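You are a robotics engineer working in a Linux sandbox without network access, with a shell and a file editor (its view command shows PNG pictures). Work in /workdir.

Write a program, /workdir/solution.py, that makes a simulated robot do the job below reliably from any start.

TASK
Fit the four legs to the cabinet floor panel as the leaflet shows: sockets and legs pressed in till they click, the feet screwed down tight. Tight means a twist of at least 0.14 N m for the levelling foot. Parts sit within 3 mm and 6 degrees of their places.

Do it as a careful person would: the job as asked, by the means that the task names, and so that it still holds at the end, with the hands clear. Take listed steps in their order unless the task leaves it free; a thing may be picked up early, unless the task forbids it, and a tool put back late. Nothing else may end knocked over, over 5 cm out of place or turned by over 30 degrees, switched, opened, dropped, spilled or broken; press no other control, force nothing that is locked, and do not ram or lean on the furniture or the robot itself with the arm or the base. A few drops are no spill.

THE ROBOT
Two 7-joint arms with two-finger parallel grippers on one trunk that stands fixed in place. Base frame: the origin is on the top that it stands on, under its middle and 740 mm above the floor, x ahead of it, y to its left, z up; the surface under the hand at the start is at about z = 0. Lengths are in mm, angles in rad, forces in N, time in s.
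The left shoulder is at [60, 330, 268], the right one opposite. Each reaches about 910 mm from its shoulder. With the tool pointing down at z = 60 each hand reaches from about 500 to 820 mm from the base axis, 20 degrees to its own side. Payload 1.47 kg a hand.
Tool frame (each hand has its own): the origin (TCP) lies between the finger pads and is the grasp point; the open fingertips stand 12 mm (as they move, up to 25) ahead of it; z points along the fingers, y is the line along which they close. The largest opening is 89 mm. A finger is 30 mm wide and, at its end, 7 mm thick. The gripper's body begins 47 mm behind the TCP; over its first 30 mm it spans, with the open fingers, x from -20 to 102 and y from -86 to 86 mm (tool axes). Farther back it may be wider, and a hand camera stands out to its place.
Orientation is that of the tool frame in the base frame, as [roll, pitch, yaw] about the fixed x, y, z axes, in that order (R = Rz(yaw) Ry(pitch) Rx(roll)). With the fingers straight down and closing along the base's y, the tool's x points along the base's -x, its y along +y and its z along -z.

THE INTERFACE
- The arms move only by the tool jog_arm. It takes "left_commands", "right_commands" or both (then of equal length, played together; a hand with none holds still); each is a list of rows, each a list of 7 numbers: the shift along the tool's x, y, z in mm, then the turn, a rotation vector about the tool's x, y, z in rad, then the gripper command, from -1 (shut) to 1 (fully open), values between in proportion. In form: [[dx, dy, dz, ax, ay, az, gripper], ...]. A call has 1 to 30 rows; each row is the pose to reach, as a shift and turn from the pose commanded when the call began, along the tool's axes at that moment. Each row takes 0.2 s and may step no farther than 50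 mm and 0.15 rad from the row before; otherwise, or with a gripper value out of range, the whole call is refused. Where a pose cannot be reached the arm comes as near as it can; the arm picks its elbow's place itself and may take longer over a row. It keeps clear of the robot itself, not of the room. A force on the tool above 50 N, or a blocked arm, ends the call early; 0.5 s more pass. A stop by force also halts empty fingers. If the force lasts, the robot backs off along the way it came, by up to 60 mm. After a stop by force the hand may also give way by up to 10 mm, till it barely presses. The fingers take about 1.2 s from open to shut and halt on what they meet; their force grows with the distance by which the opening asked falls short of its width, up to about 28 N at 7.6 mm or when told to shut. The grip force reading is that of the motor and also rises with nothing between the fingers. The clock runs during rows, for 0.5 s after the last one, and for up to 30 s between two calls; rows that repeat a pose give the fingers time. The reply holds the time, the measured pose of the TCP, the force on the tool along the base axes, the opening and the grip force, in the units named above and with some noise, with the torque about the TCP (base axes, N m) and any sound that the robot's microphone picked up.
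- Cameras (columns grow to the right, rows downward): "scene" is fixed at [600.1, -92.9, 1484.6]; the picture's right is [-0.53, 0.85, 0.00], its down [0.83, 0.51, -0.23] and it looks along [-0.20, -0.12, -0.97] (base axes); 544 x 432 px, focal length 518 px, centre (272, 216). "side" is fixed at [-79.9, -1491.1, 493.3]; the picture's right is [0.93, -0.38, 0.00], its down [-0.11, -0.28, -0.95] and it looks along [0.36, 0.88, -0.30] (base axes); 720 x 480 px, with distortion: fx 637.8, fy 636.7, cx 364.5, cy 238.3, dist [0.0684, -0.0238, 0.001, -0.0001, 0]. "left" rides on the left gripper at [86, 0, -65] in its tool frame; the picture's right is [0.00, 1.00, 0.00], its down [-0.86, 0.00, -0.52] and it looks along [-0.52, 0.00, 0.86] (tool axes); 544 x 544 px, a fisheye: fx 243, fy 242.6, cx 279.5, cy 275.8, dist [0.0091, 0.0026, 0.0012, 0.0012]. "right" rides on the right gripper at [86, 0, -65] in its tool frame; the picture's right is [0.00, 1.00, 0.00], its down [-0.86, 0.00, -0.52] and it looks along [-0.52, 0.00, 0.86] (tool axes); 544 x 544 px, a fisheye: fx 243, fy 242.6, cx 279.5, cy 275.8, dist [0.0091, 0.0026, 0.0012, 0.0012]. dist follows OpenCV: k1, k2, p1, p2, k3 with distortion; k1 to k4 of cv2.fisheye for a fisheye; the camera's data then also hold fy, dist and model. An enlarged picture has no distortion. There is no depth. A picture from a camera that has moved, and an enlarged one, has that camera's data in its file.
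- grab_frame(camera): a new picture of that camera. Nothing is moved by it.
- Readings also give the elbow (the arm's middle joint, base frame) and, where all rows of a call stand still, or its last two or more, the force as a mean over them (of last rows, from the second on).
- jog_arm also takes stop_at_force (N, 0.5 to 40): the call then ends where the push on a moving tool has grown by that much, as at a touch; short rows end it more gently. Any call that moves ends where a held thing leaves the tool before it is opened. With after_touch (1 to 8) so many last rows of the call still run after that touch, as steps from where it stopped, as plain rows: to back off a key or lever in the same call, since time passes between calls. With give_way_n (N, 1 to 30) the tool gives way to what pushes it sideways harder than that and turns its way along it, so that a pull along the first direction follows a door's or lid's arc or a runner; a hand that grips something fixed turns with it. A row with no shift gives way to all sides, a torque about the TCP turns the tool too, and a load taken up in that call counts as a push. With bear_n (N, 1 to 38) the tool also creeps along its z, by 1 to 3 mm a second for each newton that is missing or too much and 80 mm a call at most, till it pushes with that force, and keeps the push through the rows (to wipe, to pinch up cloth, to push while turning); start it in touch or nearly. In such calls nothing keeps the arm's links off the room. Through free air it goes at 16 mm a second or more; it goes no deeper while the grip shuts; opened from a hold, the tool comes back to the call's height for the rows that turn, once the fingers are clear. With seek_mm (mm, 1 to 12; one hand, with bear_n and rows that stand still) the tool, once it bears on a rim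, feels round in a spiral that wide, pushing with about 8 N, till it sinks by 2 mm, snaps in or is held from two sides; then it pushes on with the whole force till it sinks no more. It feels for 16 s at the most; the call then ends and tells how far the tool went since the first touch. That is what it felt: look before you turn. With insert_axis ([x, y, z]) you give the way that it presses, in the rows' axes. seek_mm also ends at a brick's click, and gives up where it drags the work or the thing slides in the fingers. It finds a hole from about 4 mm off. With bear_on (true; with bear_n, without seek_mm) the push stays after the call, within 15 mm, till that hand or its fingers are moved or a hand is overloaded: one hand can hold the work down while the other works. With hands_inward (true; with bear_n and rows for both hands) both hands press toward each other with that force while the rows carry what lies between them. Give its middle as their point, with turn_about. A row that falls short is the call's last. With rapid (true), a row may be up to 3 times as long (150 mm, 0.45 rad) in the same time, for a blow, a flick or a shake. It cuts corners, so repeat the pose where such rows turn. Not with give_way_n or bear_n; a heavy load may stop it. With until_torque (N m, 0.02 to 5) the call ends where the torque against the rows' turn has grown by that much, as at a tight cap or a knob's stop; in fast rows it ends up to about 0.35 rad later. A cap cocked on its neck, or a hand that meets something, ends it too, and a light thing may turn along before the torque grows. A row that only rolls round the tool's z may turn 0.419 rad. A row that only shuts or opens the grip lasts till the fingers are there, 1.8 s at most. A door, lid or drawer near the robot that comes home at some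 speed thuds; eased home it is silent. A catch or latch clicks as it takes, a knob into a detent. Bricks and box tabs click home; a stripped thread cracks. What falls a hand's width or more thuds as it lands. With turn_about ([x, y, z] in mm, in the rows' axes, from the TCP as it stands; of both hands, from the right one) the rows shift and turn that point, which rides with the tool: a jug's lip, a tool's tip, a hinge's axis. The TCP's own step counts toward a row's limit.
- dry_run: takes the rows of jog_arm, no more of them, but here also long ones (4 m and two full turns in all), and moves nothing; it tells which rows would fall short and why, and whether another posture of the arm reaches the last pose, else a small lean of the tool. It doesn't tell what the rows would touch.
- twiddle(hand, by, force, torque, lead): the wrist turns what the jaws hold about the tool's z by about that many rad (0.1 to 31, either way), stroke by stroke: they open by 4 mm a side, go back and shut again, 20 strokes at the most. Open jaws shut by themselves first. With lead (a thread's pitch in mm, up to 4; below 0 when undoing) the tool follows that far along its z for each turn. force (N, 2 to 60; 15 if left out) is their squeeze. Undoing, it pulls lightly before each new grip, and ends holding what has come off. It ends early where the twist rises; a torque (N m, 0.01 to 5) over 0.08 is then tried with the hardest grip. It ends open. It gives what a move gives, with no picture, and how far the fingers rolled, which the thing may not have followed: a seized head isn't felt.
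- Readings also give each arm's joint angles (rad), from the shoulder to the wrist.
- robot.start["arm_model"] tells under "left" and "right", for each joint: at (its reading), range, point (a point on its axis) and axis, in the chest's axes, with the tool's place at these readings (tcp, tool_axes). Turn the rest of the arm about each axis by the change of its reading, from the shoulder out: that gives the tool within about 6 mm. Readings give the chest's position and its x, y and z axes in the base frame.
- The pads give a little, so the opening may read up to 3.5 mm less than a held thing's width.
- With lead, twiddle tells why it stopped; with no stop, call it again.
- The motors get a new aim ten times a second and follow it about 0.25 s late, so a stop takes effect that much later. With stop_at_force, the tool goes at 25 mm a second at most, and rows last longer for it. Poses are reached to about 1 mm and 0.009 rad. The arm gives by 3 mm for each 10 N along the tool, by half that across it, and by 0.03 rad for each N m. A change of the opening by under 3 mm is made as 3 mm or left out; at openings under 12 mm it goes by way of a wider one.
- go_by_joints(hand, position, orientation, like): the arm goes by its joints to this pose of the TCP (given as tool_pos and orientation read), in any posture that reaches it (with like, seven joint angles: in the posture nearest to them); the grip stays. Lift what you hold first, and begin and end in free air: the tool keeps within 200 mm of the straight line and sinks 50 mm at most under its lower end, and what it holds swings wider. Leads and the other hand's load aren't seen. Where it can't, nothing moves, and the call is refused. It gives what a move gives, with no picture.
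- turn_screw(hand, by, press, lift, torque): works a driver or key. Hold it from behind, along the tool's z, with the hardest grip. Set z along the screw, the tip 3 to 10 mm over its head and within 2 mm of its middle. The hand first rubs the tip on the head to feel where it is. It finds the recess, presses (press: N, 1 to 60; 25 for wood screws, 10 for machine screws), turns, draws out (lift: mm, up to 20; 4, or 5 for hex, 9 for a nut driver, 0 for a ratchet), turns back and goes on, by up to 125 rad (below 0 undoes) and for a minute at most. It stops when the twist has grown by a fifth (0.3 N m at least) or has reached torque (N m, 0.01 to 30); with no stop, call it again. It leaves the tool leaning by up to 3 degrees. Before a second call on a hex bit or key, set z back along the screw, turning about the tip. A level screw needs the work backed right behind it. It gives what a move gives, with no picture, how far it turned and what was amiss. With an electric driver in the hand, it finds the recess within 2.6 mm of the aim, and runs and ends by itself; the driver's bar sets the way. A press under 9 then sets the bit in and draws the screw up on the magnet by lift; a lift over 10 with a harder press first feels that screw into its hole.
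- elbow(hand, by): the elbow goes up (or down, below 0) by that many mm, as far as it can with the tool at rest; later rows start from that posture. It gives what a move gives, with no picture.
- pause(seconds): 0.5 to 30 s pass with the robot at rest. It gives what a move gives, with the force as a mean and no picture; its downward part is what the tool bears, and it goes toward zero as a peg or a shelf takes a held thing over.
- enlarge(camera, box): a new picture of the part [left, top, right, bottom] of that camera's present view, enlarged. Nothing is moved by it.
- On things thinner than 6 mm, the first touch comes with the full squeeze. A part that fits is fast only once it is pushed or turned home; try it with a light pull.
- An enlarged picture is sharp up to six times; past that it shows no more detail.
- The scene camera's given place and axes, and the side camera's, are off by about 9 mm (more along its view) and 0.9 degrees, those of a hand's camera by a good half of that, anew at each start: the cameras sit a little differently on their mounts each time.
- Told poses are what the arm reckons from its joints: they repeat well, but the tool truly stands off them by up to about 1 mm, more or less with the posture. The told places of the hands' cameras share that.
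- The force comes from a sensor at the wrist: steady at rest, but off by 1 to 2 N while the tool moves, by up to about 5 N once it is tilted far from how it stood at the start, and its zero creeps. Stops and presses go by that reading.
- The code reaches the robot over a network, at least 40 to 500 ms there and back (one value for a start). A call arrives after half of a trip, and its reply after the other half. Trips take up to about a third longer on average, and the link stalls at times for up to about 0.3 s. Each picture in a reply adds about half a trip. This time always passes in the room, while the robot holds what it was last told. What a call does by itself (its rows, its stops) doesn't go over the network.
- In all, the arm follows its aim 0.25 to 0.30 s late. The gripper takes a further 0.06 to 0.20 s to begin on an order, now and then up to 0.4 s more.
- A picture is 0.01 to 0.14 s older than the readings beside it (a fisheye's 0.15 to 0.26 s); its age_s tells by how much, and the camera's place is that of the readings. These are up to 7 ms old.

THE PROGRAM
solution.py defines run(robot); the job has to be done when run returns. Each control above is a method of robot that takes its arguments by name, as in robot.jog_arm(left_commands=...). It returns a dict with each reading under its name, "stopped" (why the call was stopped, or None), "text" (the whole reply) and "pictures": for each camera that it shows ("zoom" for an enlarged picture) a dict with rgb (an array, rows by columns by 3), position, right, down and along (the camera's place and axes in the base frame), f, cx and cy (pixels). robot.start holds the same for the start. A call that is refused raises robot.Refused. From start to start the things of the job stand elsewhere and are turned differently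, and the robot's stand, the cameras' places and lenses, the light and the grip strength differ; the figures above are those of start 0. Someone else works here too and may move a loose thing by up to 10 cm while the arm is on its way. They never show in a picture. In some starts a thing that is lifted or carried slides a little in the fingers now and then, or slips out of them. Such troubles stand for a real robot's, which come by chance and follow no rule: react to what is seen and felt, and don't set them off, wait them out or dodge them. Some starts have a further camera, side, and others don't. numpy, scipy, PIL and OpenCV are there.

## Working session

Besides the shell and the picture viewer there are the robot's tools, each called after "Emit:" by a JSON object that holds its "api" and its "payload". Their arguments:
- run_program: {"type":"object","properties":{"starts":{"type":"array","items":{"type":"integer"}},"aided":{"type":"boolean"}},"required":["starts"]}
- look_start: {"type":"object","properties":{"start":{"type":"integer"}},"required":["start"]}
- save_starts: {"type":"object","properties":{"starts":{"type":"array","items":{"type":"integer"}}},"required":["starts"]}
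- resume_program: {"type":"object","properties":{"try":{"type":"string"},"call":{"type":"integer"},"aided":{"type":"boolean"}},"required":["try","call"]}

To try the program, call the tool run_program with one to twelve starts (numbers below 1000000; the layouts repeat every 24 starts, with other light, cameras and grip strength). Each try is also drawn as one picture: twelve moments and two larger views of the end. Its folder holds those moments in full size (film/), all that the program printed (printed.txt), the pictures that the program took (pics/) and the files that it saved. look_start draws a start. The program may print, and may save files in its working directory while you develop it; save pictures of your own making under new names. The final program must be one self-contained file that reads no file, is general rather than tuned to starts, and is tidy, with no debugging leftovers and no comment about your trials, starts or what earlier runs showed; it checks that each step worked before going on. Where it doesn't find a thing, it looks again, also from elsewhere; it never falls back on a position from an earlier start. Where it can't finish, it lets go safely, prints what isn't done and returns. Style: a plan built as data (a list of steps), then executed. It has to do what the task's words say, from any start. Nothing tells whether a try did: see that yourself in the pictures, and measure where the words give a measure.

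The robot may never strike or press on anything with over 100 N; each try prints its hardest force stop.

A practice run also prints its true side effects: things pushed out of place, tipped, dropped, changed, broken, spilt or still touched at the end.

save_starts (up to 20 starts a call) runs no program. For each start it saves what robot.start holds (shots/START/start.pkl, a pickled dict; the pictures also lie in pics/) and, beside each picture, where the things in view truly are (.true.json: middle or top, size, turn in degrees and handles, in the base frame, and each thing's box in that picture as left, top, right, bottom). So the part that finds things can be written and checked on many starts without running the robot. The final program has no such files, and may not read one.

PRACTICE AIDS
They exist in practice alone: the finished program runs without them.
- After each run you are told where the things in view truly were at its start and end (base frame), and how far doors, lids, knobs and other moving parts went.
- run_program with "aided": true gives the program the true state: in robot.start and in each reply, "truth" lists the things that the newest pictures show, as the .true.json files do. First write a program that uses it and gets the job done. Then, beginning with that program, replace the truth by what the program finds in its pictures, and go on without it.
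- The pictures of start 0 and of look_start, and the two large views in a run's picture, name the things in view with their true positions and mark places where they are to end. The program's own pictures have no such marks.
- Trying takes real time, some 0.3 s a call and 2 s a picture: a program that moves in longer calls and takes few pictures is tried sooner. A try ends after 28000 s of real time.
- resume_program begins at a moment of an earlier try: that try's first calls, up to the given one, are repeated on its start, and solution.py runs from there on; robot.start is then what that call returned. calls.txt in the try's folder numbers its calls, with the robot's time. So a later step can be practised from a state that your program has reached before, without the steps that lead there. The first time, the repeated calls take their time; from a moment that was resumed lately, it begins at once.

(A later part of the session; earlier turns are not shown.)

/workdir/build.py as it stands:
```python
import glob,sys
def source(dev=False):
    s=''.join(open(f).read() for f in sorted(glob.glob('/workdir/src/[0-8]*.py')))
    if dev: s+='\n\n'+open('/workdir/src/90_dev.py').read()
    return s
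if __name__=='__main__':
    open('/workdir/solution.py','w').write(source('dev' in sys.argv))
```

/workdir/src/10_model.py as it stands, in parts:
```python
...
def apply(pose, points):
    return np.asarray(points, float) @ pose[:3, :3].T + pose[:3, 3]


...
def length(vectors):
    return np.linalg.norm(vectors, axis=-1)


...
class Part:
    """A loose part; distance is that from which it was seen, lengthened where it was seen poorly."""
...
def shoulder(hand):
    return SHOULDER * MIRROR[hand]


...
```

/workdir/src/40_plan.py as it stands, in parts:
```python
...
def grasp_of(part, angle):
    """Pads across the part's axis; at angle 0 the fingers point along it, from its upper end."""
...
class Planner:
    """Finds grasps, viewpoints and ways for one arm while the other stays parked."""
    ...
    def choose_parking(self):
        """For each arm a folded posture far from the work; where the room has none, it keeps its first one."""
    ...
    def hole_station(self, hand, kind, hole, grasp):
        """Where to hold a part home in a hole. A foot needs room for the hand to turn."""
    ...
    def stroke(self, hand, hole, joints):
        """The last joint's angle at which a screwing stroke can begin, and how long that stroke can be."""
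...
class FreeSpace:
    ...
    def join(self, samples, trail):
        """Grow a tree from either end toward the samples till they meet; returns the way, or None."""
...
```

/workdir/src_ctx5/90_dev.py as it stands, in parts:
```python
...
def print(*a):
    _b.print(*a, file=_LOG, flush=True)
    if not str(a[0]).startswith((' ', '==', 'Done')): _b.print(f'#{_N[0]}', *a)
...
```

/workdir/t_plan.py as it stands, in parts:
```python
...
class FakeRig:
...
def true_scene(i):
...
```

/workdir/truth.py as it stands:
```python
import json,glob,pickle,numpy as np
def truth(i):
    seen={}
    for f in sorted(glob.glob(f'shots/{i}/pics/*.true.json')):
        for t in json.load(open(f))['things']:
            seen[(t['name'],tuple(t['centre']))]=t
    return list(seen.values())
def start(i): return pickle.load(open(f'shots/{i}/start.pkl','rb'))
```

Emit:
{"api": "resume_program", "payload": {"try": "runs/023_start68", "call": 408, "aided": true}}

```text
start 68: the program ran to its end; ended at 938 s after 9 calls; force stops 0; side effects: none; picture: runs/028_start68/film.png
truly, at the start (base frame, mm): cabinet floor panel middle [409.0, 314.0, 9.0], turned 134.0 degrees; corner socket middle [614.0, 512.0, 22.0], turned -68.0 degrees; threaded leg middle [689.0, 342.0, 16.0], turned -127.0 degrees; levelling foot middle [500.0, 578.0, 20.0], turned -160.0 degrees; corner socket middle [90.0, -47.0, 22.0], turned 112.0 degrees; threaded leg middle [182.0, 77.0, 16.0], turned 32.0 degrees; levelling foot middle [404.0, -148.0, 20.0], turned 80.0 degrees; corner socket middle [584.0, 417.0, 22.0], turned -125.0 degrees; threaded leg middle [817.0, 411.0, 16.0], turned 123.0 degrees; levelling foot middle [721.0, 568.0, 20.0], turned 104.0 degrees; corner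 socket middle [59.0, 92.0, 22.0], turned -35.0 degrees; threaded leg middle [228.0, -77.0, 16.0], turned 64.0 degrees; levelling foot middle [374.0, -28.0, 20.0], turned -71.0 degrees; leaflet middle [693.0, 36.0, 133.0], turned -128.0 degrees
truly, at the end (base frame, mm): cabinet floor panel middle [408.0, 314.0, 9.0], turned 134.0 degrees; corner socket middle [348.0, 499.0, 28.0], turned -54.0 degrees; threaded leg middle [591.0, 246.0, 76.0], turned 35.0 degrees; levelling foot middle [348.0, 499.0, 122.0], turned 0.0 degrees; corner socket middle [468.0, 129.0, 28.0], turned 137.0 degrees; threaded leg middle [226.0, 381.0, 76.0], turned -40.0 degrees; levelling foot middle [468.0, 129.0, 121.0], turned 119.0 degrees; corner socket middle [591.0, 246.0, 28.0], turned -153.0 degrees; threaded leg middle [348.0, 499.0, 76.0], turned 59.0 degrees; levelling foot middle [591.0, 246.0, 121.0], turned 42.0 degrees; corner socket middle [226.0, 381.0, 28.0], turned -97.0 degrees; threaded leg middle [468.0, 129.0, 76.0], turned -44.0 degrees; levelling foot middle [226.0, 381.0, 121.0], turned -40.0 degrees; tape measure middle [338.0, -427.0, 17.0], turned -110.0 degrees
920.1 [348.2, 499.2, 144.4] [-0.487, -0.332, -0.047, 2.63, -0.012, 0.855, 1.225] 69.9 [-0.5, -0.2, 0.1] [0.02, -0.1, -0.02] None None [('cabin', [408.0, 314.0, 9.0], 134.0), ('level', [348.0, 499.0, 123.0], 86.0)]
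926.1 [348.1, 499.3, 144.3] [-0.414, -0.333, -0.12, 2.628, -0.047, 0.859, 0.754] 69.9 [-0.8, -0.4, 0.2] [0.05, -0.13, -0.02] None None [('cabin', [408.0, 314.0, 9.0], 134.0), ('level', [348.0, 499.0, 122.0], 57.0)]
932.0 [348.0, 499.5, 144.3] [-0.337, -0.34, -0.201, 2.634, -0.073, 0.853, 0.267] 69.9 [-0.4, -0.3, 0.2] [0.03, -0.08, -0.02] None None [('cabin', [408.0, 314.0, 9.0], 134.0), ('level', [348.0, 499.0, 122.0], 28.0)]
937.9 [348.5, 499.6, 143.8] [-0.26, -0.339, -0.272, 2.627, -0.112, 0.86, -0.197] 69.9 [-0.4, -0.3, 0.3] [0.04, -0.08, -0.02] None None [('cabin', [408.0, 314.0, 9.0], 134.0), ('level', [348.0, 499.0, 122.0], 0.0)]
```

```bash
cd /workdir; cat > solution.py <<'E'
import numpy as np
def run(robot):
    def panel():
        r=robot.grab_frame(camera='scene')
        return [(t['name'][:5],t['centre'],t['yaw']) for t in r.get('truth',[]) if 'panel' in t['name'] or 'foot' in t['name']][:2]
    r=robot.twiddle(hand='left',by=2.0,force=20,torque=0.22,lead=3.0)
    print(r['t'],r['left_tool_pos'],r['left_joint angles'],r['left_gripper_width'],r['left_force'],r['left_moment'],r['stopped'],r.get('heard'),panel())
E
```

```text
(no output)
```

Emit:
{"api": "resume_program", "payload": {"try": "runs/023_start68", "call": 408, "aided": true}}

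```text
start 68: the program ran to its end; ended at 923 s after 2 calls; force stops 0; side effects: none; picture: runs/029_start68/film.png
truly, at the start (base frame, mm): cabinet floor panel middle [409.0, 314.0, 9.0], turned 134.0 degrees; corner socket middle [614.0, 512.0, 22.0], turned -68.0 degrees; threaded leg middle [689.0, 342.0, 16.0], turned -127.0 degrees; levelling foot middle [500.0, 578.0, 20.0], turned -160.0 degrees; corner socket middle [90.0, -47.0, 22.0], turned 112.0 degrees; threaded leg middle [182.0, 77.0, 16.0], turned 32.0 degrees; levelling foot middle [404.0, -148.0, 20.0], turned 80.0 degrees; corner socket middle [584.0, 417.0, 22.0], turned -125.0 degrees; threaded leg middle [817.0, 411.0, 16.0], turned 123.0 degrees; levelling foot middle [721.0, 568.0, 20.0], turned 104.0 degrees; corner socket middle [59.0, 92.0, 22.0], turned -35.0 degrees; threaded leg middle [228.0, -77.0, 16.0], turned 64.0 degrees; levelling foot middle [374.0, -28.0, 20.0], turned -71.0 degrees; leaflet middle [693.0, 36.0, 133.0], turned -128.0 degrees
truly, at the end (base frame, mm): cabinet floor panel middle [376.0, 304.0, 9.0], turned 125.0 degrees; corner socket middle [346.0, 497.0, 28.0], turned -63.0 degrees; threaded leg middle [546.0, 209.0, 76.0], turned 26.0 degrees; levelling foot middle [346.0, 497.0, 122.0], turned -3.0 degrees; corner socket middle [406.0, 112.0, 28.0], turned 128.0 degrees; threaded leg middle [206.0, 400.0, 76.0], turned -49.0 degrees; levelling foot middle [406.0, 112.0, 121.0], turned 110.0 degrees; corner socket middle [546.0, 209.0, 28.0], turned -162.0 degrees; threaded leg middle [346.0, 497.0, 76.0], turned 50.0 degrees; levelling foot middle [546.0, 209.0, 121.0], turned 33.0 degrees; corner socket middle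 [206.0, 400.0, 28.0], turned -106.0 degrees; threaded leg middle [406.0, 112.0, 76.0], turned -53.0 degrees; levelling foot middle [206.0, 400.0, 121.0], turned -49.0 degrees; tape measure middle [338.0, -427.0, 17.0], turned -110.0 degrees
922.5 [346.7, 498.1, 143.5] [-0.258, -0.349, -0.276, 2.635, -0.113, 0.859, -0.197] 70.5 [-0.8, -0.1, 0.4] [0.01, -0.13, -0.02] None None [('cabin', [376.0, 304.0, 9.0], 125.0), ('level', [346.0, 497.0, 122.0], -3.0)]
```

```bash
cd /workdir; cat > solution.py <<'E'
import numpy as np
def run(robot):
    def panel():
        r=robot.grab_frame(camera='scene')
        return [(t['name'][:5],t['centre'],t['yaw']) for t in r.get('truth',[]) if 'panel' in t['name'] or 'foot' in t['name']][:2]
    r=robot.twiddle(hand='left',by=1.7,force=20,torque=0.22,lead=3.0)
    print(r['t'],r['left_tool_pos'],r['left_joint angles'],r['left_gripper_width'],r['left_force'],r['left_moment'],r['stopped'],r.get('heard'),panel())
    g=2*51/89-1
    r=robot.jog_arm(left_commands=[[0,0,0,0,0,0,g]]); print('shut',r['left_gripper_width'],r['left_grasp_force'],r['left_force'],r['left_moment'])
    for i in range(4):
        r=robot.jog_arm(left_commands=[[0,0,0.06*k,0,0,0.125*k,g] for k in (1,2,3,4)],until_torque=0.15)
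        print(r['t'],r['left_tool_pos'],r['left_joint angles'][6],r['left_force'],r['left_moment'],r['stopped'],r.get('heard'),panel())
E
```

```text
(no output)
```

Emit:
{"api": "resume_program", "payload": {"try": "runs/023_start68", "call": 408, "aided": true}}

```text
start 68: the program ran to its end; ended at 930 s after 11 calls; force stops 0; side effects: lg foot0 is still touched; picture: runs/030_start68/film.png
truly, at the start (base frame, mm): cabinet floor panel middle [409.0, 314.0, 9.0], turned 134.0 degrees; corner socket middle [614.0, 512.0, 22.0], turned -68.0 degrees; threaded leg middle [689.0, 342.0, 16.0], turned -127.0 degrees; levelling foot middle [500.0, 578.0, 20.0], turned -160.0 degrees; corner socket middle [90.0, -47.0, 22.0], turned 112.0 degrees; threaded leg middle [182.0, 77.0, 16.0], turned 32.0 degrees; levelling foot middle [404.0, -148.0, 20.0], turned 80.0 degrees; corner socket middle [584.0, 417.0, 22.0], turned -125.0 degrees; threaded leg middle [817.0, 411.0, 16.0], turned 123.0 degrees; levelling foot middle [721.0, 568.0, 20.0], turned 104.0 degrees; corner socket middle [59.0, 92.0, 22.0], turned -35.0 degrees; threaded leg middle [228.0, -77.0, 16.0], turned 64.0 degrees; levelling foot middle [374.0, -28.0, 20.0], turned -71.0 degrees; leaflet middle [693.0, 36.0, 133.0], turned -128.0 degrees
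truly, at the end (base frame, mm): cabinet floor panel middle [376.0, 306.0, 9.0], turned 125.0 degrees; corner socket middle [346.0, 498.0, 28.0], turned -63.0 degrees; threaded leg middle [546.0, 210.0, 76.0], turned 26.0 degrees; levelling foot middle [346.0, 498.0, 121.0], turned -100.0 degrees; corner socket middle [406.0, 113.0, 28.0], turned 128.0 degrees; threaded leg middle [206.0, 401.0, 76.0], turned -49.0 degrees; levelling foot middle [406.0, 113.0, 121.0], turned 110.0 degrees; corner socket middle [546.0, 210.0, 28.0], turned -162.0 degrees; threaded leg middle [346.0, 498.0, 76.0], turned 49.0 degrees; levelling foot middle [546.0, 210.0, 121.0], turned 33.0 degrees; corner socket middle [206.0, 401.0, 28.0], turned -106.0 degrees; threaded leg middle [406.0, 113.0, 76.0], turned -53.0 degrees; levelling foot middle [206.0, 401.0, 121.0], turned -49.0 degrees; tape measure middle [338.0, -427.0, 17.0], turned -110.0 degrees
922.2 [346.3, 499.0, 144.2] [-0.305, -0.346, -0.232, 2.635, -0.094, 0.86, 0.082] 70.5 [-0.5, -0.2, 0.1] [0.02, -0.09, -0.02] None None [('cabin', [376.0, 304.0, 9.0], 125.0), ('level', [346.0, 497.0, 122.0], 14.0)]
shut 56.7 16.1 [-0.9, -3.4, 2.8] [0.02, -0.06, -0.05]
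925.4 [347.4, 497.8, 144.7] -0.379 [1.5, -6.5, 1.9] [0.26, -0.11, 0.01] None None [('cabin', [376.0, 304.0, 9.0], 125.0), ('level', [346.0, 497.0, 122.0], -14.0)]
926.8 [347.2, 496.9, 144.4] -0.846 [-1.9, -6.6, 3.2] [0.26, -0.18, 0.02] None None [('cabin', [376.0, 304.0, 9.0], 125.0), ('level', [346.0, 497.0, 122.0], -43.0)]
928.3 [346.8, 496.7, 144.2] -1.323 [-1.3, -6.6, 3.2] [0.13, -0.18, 0.02] None None [('cabin', [376.0, 305.0, 9.0], 125.0), ('level', [346.0, 498.0, 121.0], -72.0)]
929.8 [346.3, 497.2, 144.1] -1.785 [-4.1, -7.0, 4.7] [-0.01, -0.13, 0.01] None None [('cabin', [376.0, 306.0, 9.0], 125.0), ('level', [346.0, 498.0, 121.0], -100.0)]
```

```bash
cd /workdir; grep -n "^==" runs/023_start39/log.txt | tail -6; cat runs/023_start39/printed.txt | head -20; grep -A70 "== screw down foot 2" runs/023_start39/log.txt | grep -v refine_panel | cut -c1-330
```

```text
334:== press in leg 4 (call 236, real 431s)
387:== screw down foot 1 (call 273, real 499s)
439:== screw down foot 2 (call 316, real 629s)
790:== screw down foot 3 (call 597, real 1448s)
858:== screw down foot 4 (call 650, real 1594s)
933:== take the hands away (call 709, real 1769s)
#252 press in leg 4: the leg has to be taken in another way
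#540 screw down foot 2: the foot in hole 2 is not fast
#610 screw down foot 3: the fingers did not get round the foot
#668 screw down foot 4: the foot has to be taken in another way
== screw down foot 2 (call 316, real 629s)
    transfer (2.5s) right f0(60,88)r298e1.4 angle 0 open 77.0 cost 5.3 hole [ 178.39 -375.92] spot None
  #317 t717 go_ l [383.7   8.  291. ] tilt3 w88.8 F[0.2, 0.0, -0.4]  q[ 0.5  -0.07  0.3   1.94 -0.04  1.29 -0.1 ] dq0.02 dp0.5
  #318 t719 go_ l [305.5 279.4 312.7] tilt0 w88.8 F[0.5, 0.0, -0.4]  q[ 0.2  -0.8   0.    2.45  0.    1.49 -0.  ] dq0.01 dp1.1
  #319 t721 go_ r [ 250.2 -565.   281.4] tilt4 w88.5 F[0.0, -0.7, 0.4]  q[-0.94 -0.61  0.08  2.43 -0.02  1.32  0.16] dq0.01 dp1.8
  #320 t724 go_ r [ 406.6 -359.2  240.4] tilt5 w88.8 F[0.0, -0.8, 0.2]  q[-0.25 -0.43  0.19  2.41 -0.    1.16  0.26] dq0.02 dp1.6
  #321 t727 go_ r [346.6 -70.3 189.8] tilt4 w88.5 F[-0.2, -0.5, 0.4]  q[ 0.41 -0.24  0.34  2.39  0.02  0.99  0.38] dq0.02 dp1.8
  #322 t729 go_ r [ 58.7  87.7 137.3] tilt0 w88.8 F[-0.4, -0.3, 0.4]  q[ 1.05 -0.05  0.52  2.37  0.04  0.82  0.5 ] dq0.08 dp2.0
  #324 pic 49 right
    search (0.1s) f0(60,87)r232e0.4
    notice (0.2s)  | loose fff doubts 8
  #325 t733 jog r [59.5 87.4 98.8] tilt0 w76.4 F[-0.1, -0.3, 0.5] 
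  #326 t737 jog r [59.7 86.6 38.7] tilt0 w76.4 F[-0.2, -0.6, 0.2] {'stop_at_force': 6.0}
  #327 t739 jog r [59.8 87.  39.1] tilt0 w56.3 F[-0.1, -0.4, 2.8] 
  #328 t741 jog r [ 60.   86.8 138.8] tilt0 w56.3 F[-0.1, -0.3, 0.0] 
  #329 t744 go_ r [267.5 103.3 279.6] tilt42 w56.3 F[0.0, -0.4, 0.4]  q[ 1.   -0.37  0.12  2.54  0.68  0.33 -0.36] dq0.01 dp0.7
  #330 t746 go_ r [ 457.2 -142.6  336.7] tilt64 w56.3 F[-0.3, -0.6, 0.2]  q[ 0.98 -0.68 -0.3   2.73  1.24 -0.18 -1.14] dq0.08 dp1.3
  #331 go_by_joints REFUSED go_by_joints was refused: it found no way there; nothing moved {'hand': 'right', 'position': [396.90112361069947, -332.2909085269838, 275.5968484687759], 'like': [1.028443685126853, -0.8870869704975541, -0.44190462080169823, 2.7168134953841454, 1.977997609194076, -0.8165264699885224, -1.95441343695008
  #332 t748 go_ r [ 457.2 -250.7  326.7] tilt62 w56.3 F[-0.3, -0.3, 0.4]  q[ 0.95 -0.77 -0.34  2.72  1.63 -0.46 -1.56] dq0.05 dp0.5
  #333 t750 go_ r [ 397.  -332.3  274.9] tilt47 w56.3 F[0.1, -0.5, 0.5]  q[ 1.01 -0.88 -0.44  2.71  1.99 -0.81 -1.97] dq0.02 dp0.7
  #334 t752 go_ r [ 178.8 -375.6  220.9] tilt0 w56.3 F[0.4, -0.2, 0.2]  q[ 1.07 -1.1  -0.58  2.72  2.63 -1.46 -2.68] dq0.01 dp0.9
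  #336 pic 50 right
    find_hold (0.0s) end [ 0.09  0.   38.7 ] d [0.48 0.23 0.08] tilt 1.6 sup 0.88 hits 40
  #337 t755 jog r [ 180.2 -377.4  202.5] tilt1 w56.3 F[-0.1, -0.8, 0.4] 
  #338 t757 jog r [ 181.7 -377.9  171.6] tilt2 w56.3 F[0.1, -0.2, 0.2] {'stop_at_force': 5.0}
  #339 t758 jog r [ 180.6 -378.2  170.5] tilt2 w56.3 F[0.0, -0.2, 0.2] 
  #340 t761 jog r [ 180.9 -378.2  149. ] tilt2 w56.3 F[-0.6, -0.1, 1.3] {'stop_at_force': 5.0} STOP stopped in row 10 (right hand): touch
    stroke (0.0s) -2.2 1.5
  #341 t763 jog r [ 182.  -377.7  148.9] tilt2 w72.0 F[-0.1, -0.4, 0.4] 
  #342 t764 jog r [ 181.8 -377.3  148.6] tilt2 w72.0 F[0.2, -0.5, 0.5] 
  #343 t767 twi r [ 181.7 -377.6  149.5] tilt2 w56.8 F[-0.1, -0.6, 0.6] {'by': np.float64(1.5000000000000002), 'torque': 0.22} q[ 0.95 -0.93 -0.71  2.85  2.54 -1.18 -2.34] fingers rolled=0.0 strokes=0 STOP the wrist has no room to roll
  #344 t768 jog r [ 181.7 -377.6  149.4] tilt2 w69.2 F[0.1, -0.2, 0.4] 
    stroke (0.0s) -2.2 1.3
  #345 t770 jog r [ 181.2 -377.7  149.2] tilt2 w69.2 F[0.4, 0.2, 0.4] 
  #346 t790 twi r [ 181.8 -377.9  150.3] tilt2 w70.0 F[-0.1, -0.4, 0.6] {'by': np.float64(0.6500000000000001), 'torque': 0.22} q[ 1.07 -1.04 -0.76  2.87  2.48 -1.27 -2.49] fingers rolled=0.646 strokes=2
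  #347 t792 jog r [ 181.6 -377.7  149.5] tilt2 w70.0 F[-0.2, -0.1, 0.6] 
  #348 t805 twi r [ 181.8 -378.3  149.9] tilt2 w70.0 F[0.1, -0.4, 0.1] {'by': np.float64(0.6500000000000001), 'torque': 0.22} q[ 0.95 -0.93 -0.72  2.85  2.54 -1.18 -2.24] fingers rolled=0.646 strokes=1
  #349 t807 jog r [ 181.8 -378.3  149.5] tilt2 w70.0 F[0.1, -0.1, 0.5] 
  #350 t813 twi r [ 181.7 -378.   149.1] tilt2 w70.0 F[-0.2, -0.3, 0.7] {'by': np.float64(0.6500000000000001), 'torque': 0.22} q[ 0.64 -0.73 -0.6   2.81  2.7  -1.05 -1.54] fingers rolled=0.646 strokes=1
  #351 t814 jog r [ 182.  -377.8  149.3] tilt2 w70.0 F[0.1, -0.2, 0.4] 
  #352 t828 twi r [ 181.8 -377.9  149.5] tilt2 w70.3 F[-0.2, -0.1, 0.5] {'by': np.float64(0.6500000000000001), 'torque': 0.22} q[ 0.81 -0.83 -0.67  2.83  2.62 -1.11 -1.85] fingers rolled=0.646 strokes=1
  #353 t829 jog r [ 181.9 -377.8  149.4] tilt2 w70.3 F[-0.1, 0.0, 0.5] 
  #354 t843 twi r [ 181.7 -377.8  149.8] tilt2 w69.7 F[0.2, -0.3, 0.6] {'by': np.float64(0.6500000000000001), 'torque': 0.22} q[ 0.96 -0.94 -0.73  2.85  2.54 -1.19 -2.15] fingers rolled=0.646 strokes=2
  #355 t844 jog r [ 182.6 -378.5  149.6] tilt2 w69.7 F[0.0, -0.2, 0.4] 
  #356 t846 jog r [ 180.5 -377.8  147.5] tilt0 w69.7 F[-0.2, -0.3, 0.7] 
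  #357 t849 twi r [ 180.6 -377.8  147.1] tilt0 w56.3 F[-0.3, 0.2, 0.6] {'by': np.float64(0.6500000000000001), 'torque': 0.22} q[ 0.97 -0.99 -0.71  2.88  2.52 -1.2  -1.82] fingers rolled=0.0 strokes=0 STOP the wrist has no room to roll
  #358 t850 jog r [ 180.6 -377.8  147.1] tilt0 w68.9 F[-0.2, 0.0, 0.5] 
    stroke (0.0s) -2.2 1.3
  #359 t852 jog r [ 180.6 -377.8  147. ] tilt0 w68.9 F[-0.2, 0.0, 0.6] 
  #360 t855 twi r [ 180.6 -377.8  147.2] tilt0 w56.0 F[0.0, 0.1, 0.8] {'by': np.float64(0.6500000000000001), 'torque': 0.22} q[ 0.98 -1.   -0.71  2.88  2.51 -1.21 -1.85] fingers rolled=0.0 strokes=0 STOP the wrist has no room to roll
  #361 t856 jog r [ 180.6 -377.8  147.1] tilt0 w68.9 F[-0.2, -0.1, 0.6] 
    stroke (0.0s) -2.2 1.3
  #362 t858 jog r [ 180.6 -377.8  147.1] tilt0 w68.9 F[0.1, -0.2, 0.5] 
  #363 t860 twi r [ 180.6 -377.8  147.2] tilt0 w56.3 F[0.1, -0.2, 0.6] {'by': np.float64(0.6500000000000001), 'torque': 0.22} q[ 0.99 -1.   -0.71  2.88  2.51 -1.21 -1.87] fingers rolled=0.0 strokes=0 STOP the wrist has no room to roll
  #364 t862 jog r [ 180.5 -377.8  147.2] tilt0 w68.9 F[0.1, -0.2, 0.5] 
    stroke (0.0s) -2.2 1.3
  #365 t863 jog r [ 180.5 -377.8  147.1] tilt0 w68.9 F[0.0, -0.4, 0.7] 
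  #366 t866 twi r [ 180.5 -377.8  147.3] tilt0 w56.3 F[0.2, -0.2, 1.1] {'by': np.float64(0.6500000000000001), 'torque': 0.22} q[ 0.99 -1.01 -0.71  2.88  2.51 -1.21 -1.87] fingers rolled=0.0 strokes=0 STOP the wrist has no room to roll
  #367 t868 jog r [ 180.5 -377.8  147.3] tilt0 w68.9 F[0.1, -0.3, 0.8] 
    stroke (0.0s) -2.2 1.3
  #368 t869 jog r [ 180.5 -377.8  147.3] tilt0 w68.9 F[0.0, -0.2, 0.7] 
  #369 t872 twi r [ 180.6 -377.8  147.5] tilt0 w56.3 F[0.0, -0.3, 1.1] {'by': np.float64(0.6500000000000001), 'torque': 0.22} q[ 0.99 -1.01 -0.71  2.88  2.51 -1.21 -1.87] fingers rolled=0.0 strokes=0 STOP the wrist has no room to roll
  #370 t874 jog r [ 180.5 -377.8  147.4] tilt0 w68.9 F[-0.2, -0.3, 0.9] 
    stroke (0.0s) -2.2 1.3
  #371 t875 jog r [ 180.6 -377.8  147.4] tilt0 w68.9 F[0.0, -0.4, 0.7] 
  #372 t878 twi r [ 180.6 -377.8  147.7] tilt0 w56.3 F[-0.3, 0.0, 0.9] {'by': np.float64(0.6500000000000001), 'torque': 0.22} q[ 0.99 -1.01 -0.71  2.88  2.51 -1.22 -1.88] fingers rolled=0.0 strokes=0 STOP the wrist has no room to roll
  #373 t879 jog r [ 180.5 -377.9  147.6] tilt0 w68.9 F[0.0, -0.1, 0.8] 
    stroke (0.0s) -2.2 1.3
  #374 t880 jog r [ 180.6 -377.9  147.7] tilt0 w68.9 F[0.0, -0.3, 0.7] 
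```

```bash
cd /workdir; cat t_plan.py; grep "transfer" runs/023_start39/log.txt | cut -c1-170; grep -A400 "== screw down foot 2" runs/023_start39/log.txt | awk '/#53[0-9] |#54[0-9] |#55[0-9] |#58[0-9] |#59[0-7] /' | grep -v "jog r.*w6[89]" | cut -c1-260
```

```text
from build import source
exec(source())
from truth import *
import time,pickle,sys
W=pickle.load(open('worlds.pkl','rb'))
KIND={'corner socket':'socket','threaded leg':'leg','levelling foot':'foot'}
class FakeRig:
    def __init__(s,st): s.q={h:np.array(st[h+'_joint angles']) for h in HANDS}
    def joints(s,h): return s.q[h]
def true_scene(i):
    sc=Scene();sc.bench,sc.leaflet,sc.panel=W[i if i else 24]
    seen={}
    for k in (i,i+24):
      if k<40:
        for t in truth(k):
            if not any(n==t['name'] and length(np.subtract(c,t['centre']))<20 for n,c in seen): seen[(t['name'],tuple(t['centre']))]=t
    for t in seen.values():
        x,y=t['centre'][:2];a=np.radians(t['yaw'])
        if t['name'] in KIND: sc.loose.append(Part(KIND[t['name']],0,resting_pose(KIND[t['name']],0,(x,y),a,0)))
        elif 'panel' in t['name']: sc.panel=flat_pose(x,y,a)
        elif 'leaflet' in t['name']: sc.leaflet=flat_pose(x,y,a+np.pi*round((yaw_of(sc.leaflet)-a)/np.pi))
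    return sc
def simulate(i,verbose=False):
    sc=true_scene(i);rig=FakeRig(start(i));P=Planner(sc,rig);P.choose_parking();out=[];t0=time.time();npc=0;tv=[0,0];zmax=[]
    for h in HANDS: rig.q[h]=P.parking[h]
    def go(body,q):
        nonlocal npc
        r=P.route(body,q);zs=max(link_frames(np.linspace(a,b,9))[1][:,7,2].max() for a,b in zip(r,r[1:]));zmax.append(int(zs));npc+=sum(len(pieces(body.hand,a,b)) for a,b in zip(r,r[1:]));tv[0]+=np.abs(np.diff(r,axis=0)).sum(0)@LEVERS/1000;tv[1]+=np.abs(r[0]-r[-1])@LEVERS/1000;assert np.allclose(r[-1],q);rig.q[body.hand]=q
    for kind in SHAPES:
        for hole in range(4):
            if not any(p.kind==kind for p in sc.loose): out.append('NONE');sc.fitted[hole].append(kind);continue
            try:
              for _ in range(8):
                t=time.time();T=P.transfer(kind,hole);h=T.hand
                if T.grasp is None:
                    ov=fingertip(33)-apply(inverse(T.pick.pose),apply(T.part.pose,38*UP))[2]; out.append(f'ROLL{ov:.0f}'); go(Body(h),T.pick.high)
                    d=(shoulder(h)-T.part.middle)*(1,1,0); T.part.pose=shifted(T.part.pose,d/length(d)*ov*.8); continue
                out.append(f"{kind[0]}{h[0].upper()}{np.degrees(T.grasp.angle):.0f}{'*' if T.spot is not None else ''}({T.cost:.1f})")
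                if verbose: print(out[-1],T.part.middle.round(),T.opening,T.pick.low.round(2),T.place.low.round(2),'%.1f'%(time.time()-t))
                if length(rig.q[OTHER[h]]-P.parking[OTHER[h]])>.1: go(Body(OTHER[h]),P.parking[OTHER[h]])
                go(Body(h),T.pick.high);sc.loose.remove(T.part)
                go(Body(h,T.grasp.width,part_spheres(T.part.shape,T.grasp.pose)),T.place.high)
                if T.spot is None: break
                sc.loose.append(Part(kind,int(np.argmin(np.abs(np.sin(RESTS[kind])-T.spot[2,2]))),T.spot))
            except Setback as e: out.append('FAIL '+str(e))
            sc.fitted[hole].append(kind)
    print(i,sorted(zmax)[-3:],'%.0fs'%(time.time()-t0),npc,'%.0f/%.0f'%tuple(tv),[round(P.parking[h][0],1).item() for h in HANDS],' '.join(out),flush=True)
if __name__=='__main__':
    print(np.round(CAMERA,3)) if len(sys.argv)<3 else 0
    for i in map(int,sys.argv[1:]): simulate(i,len(sys.argv)<3)
    transfer (0.2s) left s0(209,-112)r374e1.5 angle 0 open 62.0 cost 1.0 hole [ 455.43 -162.96] spot None
    transfer (0.9s) left s0(5,-206)r306e2.7 angle -45 open 62.0 cost 3.7 hole [ 178.03 -375.39] spot None
    transfer (0.3s) right s0(598,-535)r431e0.8 angle 0 open 62.0 cost 1.4 hole [ 283.98 -514.32] spot None
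    transfer (0.2s) right s0(641,-440)r248e0.9 angle 0 open 62.0 cost 1.0 hole [ 560.86 -296.93] spot None
    transfer (0.4s) left l0(290,-34,-96)r269e1.3 angle -45 open 52.5 cost 1.4 hole [ 456.05 -162.39] spot None
    transfer (0.5s) left l0(173,182,1)r339e1.0 angle -60 open 52.5 cost 2.4 hole [ 176.58 -374.63] spot None
    transfer (0.3s) right l0(486,-549,-49)r288e0.6 angle -45 open 52.5 cost 1.2 hole [ 285.24 -513.63] spot None
    transfer (1.0s) right l0(763,-516,-42)r225e0.7 angle 105 open 52.5 cost 2.6 hole [ 561.58 -298.  ] spot [ 432.88 -587.12   16.3 ]
    transfer (0.5s) right l0(469,-551,-135)r408e1.7 angle -45 open 52.5 cost 1.2 hole [ 561.58 -298.  ] spot None
    transfer (0.2s) right l0(472,-550,45)r247e1.3 angle -45 open 52.5 cost 1.0 hole [ 562.25 -296.05] spot None
    transfer (0.1s) left f0(162,1)r292e2.3 angle 0 open 77.0 cost 0.9 hole [ 456.49 -163.21] spot None
    transfer (2.5s) right f0(60,88)r298e1.4 angle 0 open 77.0 cost 5.3 hole [ 178.39 -375.92] spot None
    transfer (0.1s) right f0(671,-603)r270e1.7 angle 0 open 77.0 cost 1.3 hole [ 284.87 -512.  ] spot None
    transfer (0.1s) right f0(675,-688)r277e1.0 angle 0 open 77.0 cost 0.9 hole [ 284.87 -512.  ] spot None
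    transfer (0.3s) right f0(905,-318)r271e1.5 angle 45 open 77.0 cost 2.1 hole [ 561.95 -297.38] spot [260.  50.   0.]
    transfer (0.1s) right f0(260,50)r408e1.2 angle 0 open 77.0 cost 0.7 hole [ 561.95 -297.38] spot None
    transfer (0.1s) right f0(259,51)r229e0.2 angle 0 open 77.0 cost 0.6 hole [ 561.16 -297.82] spot None
  #531 t1437 twi r [ 179.8 -378.   141.6] tilt0 w56.3 F[-0.4, -0.2, 0.9] {'by': np.float64(0.7000000000000001), 'torque': 0.22} q[ 1.09 -1.11 -0.76  2.92  2.44 -1.28 -2.18] fingers rolled=0.0 strokes=0 STOP the wrist has no room to roll
  #534 t1459 twi r [ 180.  -377.7  141.4] tilt0 w69.7 F[-0.5, -0.4, 0.5] {'by': np.float64(0.7000000000000001), 'torque': 0.22} q[ 1.07 -1.09 -0.75  2.92  2.45 -1.26 -2.2 ] fingers rolled=0.698 strokes=2
  #536 t1481 twi r [ 179.6 -377.7  141.7] tilt0 w70.3 F[-0.8, -0.1, 0.9] {'by': np.float64(0.7000000000000001), 'torque': 0.22} q[ 1.11 -1.13 -0.76  2.93  2.43 -1.29 -2.21] fingers rolled=0.698 strokes=2
  #537 t1482 jog r [ 179.8 -377.8  144.7] tilt0 w70.3 F[-0.7, -0.4, 0.7] 
  #538 t1484 jog r [ 179.8 -377.8  144.6] tilt0 w88.5 F[-0.5, -0.6, 0.7] 
  #540 pic 51 right
  #541 t1488 go_ r [ 179.6 -378.8  224.2] tilt1 w88.5 F[-0.5, 0.1, 0.8]  q[ 1.13 -1.14 -0.58  2.72  2.61 -1.5  -2.27] dq0.01 dp1.6
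  #542 t1490 go_ r [ 180.9 -378.4  221. ] tilt0 w88.5 F[-0.7, -0.3, 0.8]  q[ 0.72 -0.9  -0.5   2.68  2.74 -1.31 -1.47] dq0.01 dp0.8
  #543 t1491 jog r [ 180.5 -378.6  255.8] tilt0 w88.5 F[-0.8, -0.1, 0.8] 
  #545 pic 52 right
  #546 t1496 jog r [ 181.2 -377.2  221.7] tilt0 w88.5 F[-0.7, -0.2, 0.9] 
  #547 t1500 jog r [ 180.9 -377.6  143.6] tilt0 w88.5 F[-0.7, -0.3, 0.9] {'stop_at_force': 5.0}
  #548 t1502 jog r [ 181.1 -377.7  144. ] tilt0 w88.5 F[-1.0, -0.3, 1.1] 
  #549 t1522 twi r [ 180.7 -378.2  144.6] tilt0 w56.8 F[-1.0, -0.1, 1.0] {'by': np.float64(1.0000000000000002), 'torque': 0.22} q[ 1.12 -1.13 -0.76  2.92  2.44 -1.3  -1.94] fingers rolled=0.716 strokes=2 STOP the arm has no room for the strokes
  #552 t1544 twi r [ 180.6 -378.3  145.1] tilt0 w70.3 F[-0.4, -0.5, 0.8] {'by': np.float64(0.7000000000000001), 'torque': 0.22} q[ 1.17 -1.19 -0.77  2.92  2.41 -1.34 -2.27] fingers rolled=0.698 strokes=2
  #553 t1545 jog r [ 180.4 -378.2  144.9] tilt0 w70.3 F[-0.2, -0.1, 0.8] 
  #554 t1548 twi r [ 180.3 -378.3  145.2] tilt0 w56.8 F[0.0, -0.3, 1.1] {'by': np.float64(0.7000000000000001), 'torque': 0.22} q[ 1.13 -1.15 -0.76  2.92  2.43 -1.31 -2.17] fingers rolled=0.0 strokes=0 STOP the wrist has no room to roll
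  #557 t1554 twi r [ 180.3 -378.1  144.6] tilt0 w56.8 F[-0.4, -0.5, 1.3] {'by': np.float64(0.7500000000000001), 'torque': 0.22} q[ 1.13 -1.15 -0.76  2.92  2.43 -1.31 -2.16] fingers rolled=0.0 strokes=0 STOP the wrist has no room to roll
  #581 t1691 twi r [ 180.  -378.   141.9] tilt0 w57.1 F[-0.3, -0.1, 0.9] {'by': np.float64(0.6500000000000001), 'torque': 0.22} q[ 0.99 -1.02 -0.73  2.9   2.49 -1.2  -1.88] fingers rolled=0.0 strokes=0 STOP the wrist has no room to roll
  #584 t1697 twi r [ 180.  -378.   142.1] tilt0 w57.1 F[-0.4, 0.2, 1.0] {'by': np.float64(0.6500000000000001), 'torque': 0.22} q[ 0.99 -1.02 -0.73  2.9   2.49 -1.2  -1.87] fingers rolled=0.0 strokes=0 STOP the wrist has no room to roll
  #587 t1703 twi r [ 180.1 -377.8  142.4] tilt0 w57.1 F[-0.3, -0.1, 1.1] {'by': np.float64(0.6500000000000001), 'torque': 0.22} q[ 0.99 -1.02 -0.73  2.9   2.49 -1.2  -1.87] fingers rolled=0.0 strokes=0 STOP the wrist has no room to roll
  #591 t1721 twi r [ 179.9 -378.   139.5] tilt0 w70.0 F[-0.8, -0.2, 0.6] {'by': np.float64(0.6500000000000001), 'torque': 0.22} q[ 1.05 -1.06 -0.76  2.91  2.46 -1.23 -2.04] fingers rolled=0.646 strokes=1
  #592 t1723 jog r [ 180.1 -377.8  139.2] tilt0 w70.0 F[-0.6, -0.3, 1.0] 
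  #593 t1742 twi r [ 180.2 -378.1  139.6] tilt0 w70.3 F[-0.8, -0.2, 1.1] {'by': np.float64(0.6500000000000001), 'torque': 0.22} q[ 1.15 -1.16 -0.79  2.93  2.41 -1.31 -2.37] fingers rolled=0.017 strokes=2 STOP the twist at the wrist rose to the torque asked for
  #594 t1743 jog r [ 180.1 -377.1  235. ] tilt0 w70.3 F[-0.7, -0.3, 0.5] 
  #595 t1745 jog r [ 180.5 -377.5  234.7] tilt0 w88.8 F[-0.4, -0.5, 0.8] 
  #597 pic 53 right
```

```bash
cd /workdir; export OMP_NUM_THREADS=1 OPENBLAS_NUM_THREADS=1; cat > t_tmp.py <<'E'
exec(open('t_plan.py').read().split("if __name__")[0])
for i in range(24):
    sc=true_scene(i);rig=FakeRig(start(i));P=Planner(sc,rig);P.choose_parking()
    H=apply(sc.panel,HOLES)
    d=np.array([[length((h-shoulder(a))[:2]) for a in HANDS] for h in H])
    sc.loose=[]
    for f in sc.fitted: f+=['socket','leg']
    out=[]
    for hole in range(4):
        g=grasp_of(Part('foot',0,np.eye(4)),0.0)
        s=[]
        for a in HANDS:
            for h in HANDS: rig.q[h]=P.parking[h]
            st=P.hole_station(a,'foot',hole,g)
            s.append(f'{a[0]}{st.cost:.1f}/{P.stroke(a,hole,st.low)[1]:.1f}' if st else '-')
        sc.fitted[hole].append('foot')
        out.append(f"[{d[hole,0]:.0f},{d[hole,1]:.0f},m{length(H[hole,:2]):.0f} {' '.join(s)}]")
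    print(i,' '.join(out),flush=True)
E
python3 t_tmp.py
```

```text
0 [804,339,m561 - r0.4/2.0] [498,422,m383 l0.3/2.0 r0.3/2.0] [417,309,m217 l0.3/2.0 r0.5/2.0] [756,179,m465 - r1.1/2.0]
1 [392,560,m410 l0.3/2.0 r0.3/2.0] [377,874,m624 l0.3/2.0 -] [234,829,m536 l0.7/2.0 -] [258,487,m257 l0.6/2.0 r0.4/2.0]
2 [376,553,m395 l0.4/2.0 r0.3/2.0] [347,864,m605 l0.4/2.0 -] [205,818,m517 l0.8/2.0 -] [251,478,m240 l0.6/2.0 -]
3 [870,417,m639 - r0.3/2.0] [596,482,m489 l0.3/2.0 r0.3/2.0] [484,351,m321 l0.3/2.0 r0.4/2.0] [798,254,m522 - r0.6/2.0]
4 [513,482,m432 l0.3/2.0 r0.3/2.0] [384,760,m551 l0.3/2.0 -] [214,696,m430 l0.8/2.0 -] [402,372,m263 l0.3/2.0 r0.3/2.0]
5 [571,469,m464 l0.3/2.0 r0.3/2.0] [390,713,m520 l0.3/2.0 -] [225,632,m381 l0.7/2.0 r0.3/2.0] [474,333,m300 l0.3/2.0 r0.4/2.0]
6 [368,553,m390 l0.4/2.0 r0.3/2.0] [342,866,m604 l0.4/2.0 -] [203,821,m518 l0.9/2.0 -] [244,479,m236 l0.7/2.0 -]
7 [436,558,m435 l0.3/2.0 r0.3/2.0] [387,856,m617 l0.3/2.0 -] [231,800,m515 l0.7/2.0 -] [306,467,m272 l0.5/2.0 r0.3/2.0]
8 [445,545,m432 l0.3/2.0 r0.3/2.0] [377,839,m601 l0.3/2.0 -] [217,780,m496 l0.8/2.0 -] [321,449,m266 l0.4/2.0 r0.3/2.0]
9 [839,377,m601 - r0.3/2.0] [545,445,m432 l0.3/2.0 r0.3/2.0] [449,321,m266 l0.3/2.0 r0.4/2.0] [780,217,m496 - r0.8/2.0]
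10 [445,545,m432 l0.3/2.0 r0.3/2.0] [377,839,m601 l0.3/2.0 -] [217,780,m496 l0.8/2.0 -] [321,449,m266 l0.4/2.0 r0.3/2.0]
11 [585,455,m465 l0.3/2.0 r0.3/2.0] [397,696,m512 l0.3/2.0 -] [234,614,m370 l0.7/2.0 r0.3/2.0] [490,317,m303 l0.3/2.0 r0.4/2.0]
12 [799,519,m641 - r0.3/2.0] [456,377,m317 l0.3/2.0 r0.4/2.0] [528,207,m269 - r0.9/2.0] [842,413,m619 - r0.3/2.0]
13 [544,882,m705 l0.3/2.0 -] [348,932,m648 l0.3/2.0 -] [186,773,m480 l1.0/2.0 -] [458,713,m554 l0.3/2.0 -]
14 [576,414,m435 l0.3/2.0 r0.3/2.0] [384,669,m487 l0.3/2.0 r0.3/2.0] [222,598,m350 l0.7/2.0 r0.3/2.0] [484,285,m274 l0.3/2.0 r0.5/2.0]
15 [632,431,m485 l0.3/2.0 r0.3/2.0] [718,130,m419 - r3.8/1.0] [871,290,m586 - r0.5/2.0] [802,502,m635 - r0.3/2.0]
16 [849,402,m619 - r0.3/2.0] [562,467,m457 l0.3/2.0 r0.3/2.0] [460,338,m291 l0.3/2.0 r0.4/2.0] [786,240,m509 - r0.6/2.0]
17 [560,456,m448 l0.3/2.0 r0.3/2.0] [386,711,m517 l0.3/2.0 -] [219,636,m383 l0.7/2.0 r0.3/2.0] [461,327,m283 l0.3/2.0 r0.4/2.0]
18 [583,419,m443 l0.3/2.0 r0.3/2.0] [380,664,m481 l0.3/2.0 r0.3/2.0] [221,588,m340 l0.7/2.0 r0.4/2.0] [495,283,m284 l0.3/2.0 r0.5/2.0]
19 [553,469,m452 l0.3/2.0 r0.3/2.0] [384,723,m525 l0.3/2.0 -] [216,647,m391 l0.8/2.0 r0.4/2.0] [454,340,m285 l0.3/2.0 r0.4/2.0]
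20 [174,730,m443 l1.1/2.0 -] [456,615,m487 l0.3/2.0 r0.3/2.0] [538,785,m641 l0.3/2.0 -] [334,878,m609 l0.4/2.0 -]
21 [852,396,m618 - r0.3/2.0] [566,462,m456 l0.3/2.0 r0.3/2.0] [464,333,m290 l0.3/2.0 r0.4/2.0] [788,235,m508 - r0.7/2.0]
22 [302,699,m469 l0.4/2.0 -] [476,402,m351 l0.3/2.0 r0.9/2.0] [598,534,m521 l0.3/2.0 r0.3/2.0] [471,782,m607 l0.3/2.0 -]
23 [833,365,m592 - r0.3/2.0] [509,395,m372 l0.3/2.0 r0.3/2.0] [452,266,m220 l0.4/2.0 r0.6/2.0] [800,219,m510 - r0.7/2.0]
```

```bash
cd /workdir; cat > solution.py <<'E'
import numpy as np
def run(robot):
    r=robot.start
    def foot():
        r=robot.grab_frame(camera='right')
        return [(t['name'][:5],t['centre'],t['yaw']) for t in r.get('truth',[]) if 'panel' in t['name'] or abs(t['centre'][0]-180)+abs(t['centre'][1]+377)<20]
    def show(n,r): print(n,r['t'],r['right_tool_pos'],np.round(r['right_orientation'],2),np.round(r['right_joint angles'],2),r['right_gripper_width'],r['right_force'],r['right_moment'],r['stopped'],r.get('heard'))
    for i in range(24):
        r=robot.jog_arm(right_commands=[[0,0,0,0,0,0,-1]])
        y0=r['right_orientation'][2]
        n=16
        r=robot.jog_arm(right_commands=[[0,0,0.0334*k,0,0,0.07*k,-1] for k in range(1,n+1)],until_torque=0.22)
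        d=(y0-r['right_orientation'][2]+np.pi)%(2*np.pi)-np.pi
        show('turn %.2f'%d,r)
        stop=r['stopped']
        if stop:
            print(r['text'][:300]); show('rest',robot.pause(seconds=1)); print(foot())
        g=2*72/89-1
        r=robot.jog_arm(right_commands=[[0,0,0,0,0,0,g]])
        if stop and d<0.3: break
        r=robot.jog_arm(right_commands=[[0,0,0,0,0,-d*k/4,g] for k in range(1,5)])
        if i%5==0: show('back',r)
    print(foot())
E
```

```text
(no output)
```

Emit:
{"api": "resume_program", "payload": {"try": "runs/023_start39", "call": 342, "aided": true}}

```text
start 39: the program ran to its end; ended at 1025 s after 97 calls; force stops 0; side effects: none; picture: runs/031_start39/film.png
truly, at the start (base frame, mm): cabinet floor panel middle [371.0, -337.0, 9.0], turned 38.0 degrees; corner socket middle [209.0, -113.0, 22.0], turned -137.0 degrees; threaded leg middle [289.0, -34.0, 16.0], turned -95.0 degrees; levelling foot middle [60.0, 87.0, 20.0], turned 140.0 degrees; corner socket middle [599.0, -535.0, 22.0], turned -9.0 degrees; threaded leg middle [763.0, -515.0, 16.0], turned -42.0 degrees; levelling foot middle [672.0, -604.0, 20.0], turned 65.0 degrees; corner socket middle [7.0, -208.0, 22.0], turned -4.0 degrees; threaded leg middle [173.0, 181.0, 16.0], turned 1.0 degrees; levelling foot middle [163.0, 3.0, 20.0], turned -51.0 degrees; corner socket middle [642.0, -441.0, 22.0], turned -75.0 degrees; threaded leg middle [486.0, -549.0, 16.0], turned -49.0 degrees; levelling foot middle [906.0, -319.0, 20.0], turned -142.0 degrees; leaflet middle [539.0, 20.0, 133.0], turned -48.0 degrees
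truly, at the end (base frame, mm): cabinet floor panel middle [371.0, -338.0, 9.0], turned 38.0 degrees; corner socket middle [457.0, -163.0, 28.0], turned -118.0 degrees; threaded leg middle [457.0, -163.0, 76.0], turned -151.0 degrees; levelling foot middle [181.0, -378.0, 131.0], turned -105.0 degrees; corner socket middle [285.0, -512.0, 28.0], turned -35.0 degrees; threaded leg middle [562.0, -297.0, 76.0], turned -57.0 degrees; levelling foot middle [672.0, -604.0, 20.0], turned 65.0 degrees; corner socket middle [181.0, -378.0, 28.0], turned -13.0 degrees; threaded leg middle [181.0, -378.0, 77.0], turned 177.0 degrees; levelling foot middle [457.0, -163.0, 121.0], turned -60.0 degrees; corner socket middle [562.0, -297.0, 28.0], turned -53.0 degrees; threaded leg middle [285.0, -512.0, 76.0], turned -38.0 degrees; levelling foot middle [906.0, -319.0, 20.0], turned -142.0 degrees; carpenter pencil middle [345.0, 414.0, 4.0], turned -59.0 degrees; leaflet middle [539.0, 20.0, 133.0], turned -48.0 degrees
] [0.01, -0.04, 0.02] None None
turn 1.12 902.1 [182.7, -376.8, 145.9] [ 3.12  0.01 -1.1 ] [ 0.77 -0.8  -0.65  2.84  2.63 -1.07 -1.5 ] 56.8 [0.6, 0.3, 3.3] [0.06, -0.11, 0.01] None None
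turn 1.12 911.8 [182.3, -376.7, 145.2] [ 3.12  0.   -1.09] [ 0.77 -0.8  -0.65  2.84  2.63 -1.07 -1.49] 56.8 [-0.3, -0.3, 3.2] [0.14, 0.01, 0.02] None None
turn 1.12 921.7 [182.0, -376.9, 145.2] [ 3.13  0.01 -1.09] [ 0.77 -0.82 -0.65  2.85  2.62 -1.08 -1.48] 57.1 [0.7, -0.1, 3.7] [0.11, -0.16, 0.02] None None
turn 1.12 931.6 [182.4, -377.1, 144.1] [ 3.12  0.01 -1.08] [ 0.77 -0.8  -0.66  2.84  2.62 -1.07 -1.5 ] 56.8 [-0.3, 0.5, 2.8] [0.17, 0.01, 0.02] None None
turn 1.12 941.5 [182.9, -377.0, 144.0] [ 3.12  0.01 -1.09] [ 0.78 -0.8  -0.66  2.84  2.62 -1.07 -1.49] 56.8 [0.3, 1.0, 3.4] [0.19, -0.11, 0.02] None None
back 944.8 [182.1, -377.6, 143.5] [3.14 0.02 0.04] [ 1.11 -1.07 -0.78  2.9   2.44 -1.26 -2.25] 72.0 [-0.1, -0.1, 0.5] [0.0, 0.0, 0.02] None None
turn 1.12 951.2 [182.0, -377.6, 143.8] [ 3.12  0.01 -1.09] [ 0.78 -0.81 -0.66  2.85  2.62 -1.07 -1.49] 56.3 [0.2, 0.1, 3.7] [-0.01, -0.05, 0.02] None None
turn 1.13 960.9 [182.7, -376.9, 143.1] [ 3.12  0.   -1.09] [ 0.77 -0.8  -0.65  2.85  2.62 -1.06 -1.49] 56.0 [0.5, 0.8, 4.0] [0.19, -0.11, 0.02] None None
turn 1.12 970.7 [182.4, -377.2, 142.0] [ 3.12  0.01 -1.08] [ 0.78 -0.8  -0.67  2.85  2.62 -1.07 -1.5 ] 56.3 [-0.4, 1.5, 3.6] [0.22, -0.1, 0.02] None None
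turn 1.12 980.7 [182.9, -377.2, 141.8] [ 3.12  0.01 -1.08] [ 0.78 -0.8  -0.67  2.84  2.61 -1.07 -1.5 ] 56.3 [-0.3, 1.5, 3.5] [0.11, -0.13, 0.02] None None
turn 1.13 990.5 [182.4, -377.1, 142.0] [ 3.12  0.01 -1.07] [ 0.78 -0.81 -0.67  2.85  2.61 -1.07 -1.5 ] 56.8 [-0.5, 1.1, 3.9] [0.15, 0.01, 0.03] None None
back 994.0 [182.0, -377.7, 140.4] [3.14 0.02 0.06] [ 1.12 -1.07 -0.8   2.9   2.44 -1.26 -2.27] 72.5 [-0.3, -0.1, 0.4] [0.01, -0.03, 0.03] None None
turn 1.12 1000.4 [182.8, -376.7, 140.8] [ 3.12  0.01 -1.06] [ 0.8  -0.81 -0.67  2.85  2.61 -1.07 -1.5 ] 56.8 [0.2, 0.5, 3.7] [0.14, -0.16, 0.01] None None
turn 1.12 1010.6 [182.3, -376.6, 140.7] [ 3.12  0.   -1.06] [ 0.8  -0.81 -0.67  2.85  2.61 -1.07 -1.49] 56.8 [-0.1, 1.0, 3.7] [0.21, -0.09, 0.02] None None
turn 1.13 1020.5 [182.6, -377.0, 139.9] [ 3.12  0.01 -1.07] [ 0.79 -0.8  -0.67  2.85  2.61 -1.06 -1.5 ] 56.8 [0.1, 0.4, 3.9] [0.09, -0.13, 0.02] None None
[('cabin', [371.0, -338.0, 9.0], 38.0), ('level', [181.0, -378.0, 131.0], -105.0), ('corne', [181.0, -378.0, 28.0], -13.0), ('threa', [181.0, -378.0, 77.0], 177.0)]
```

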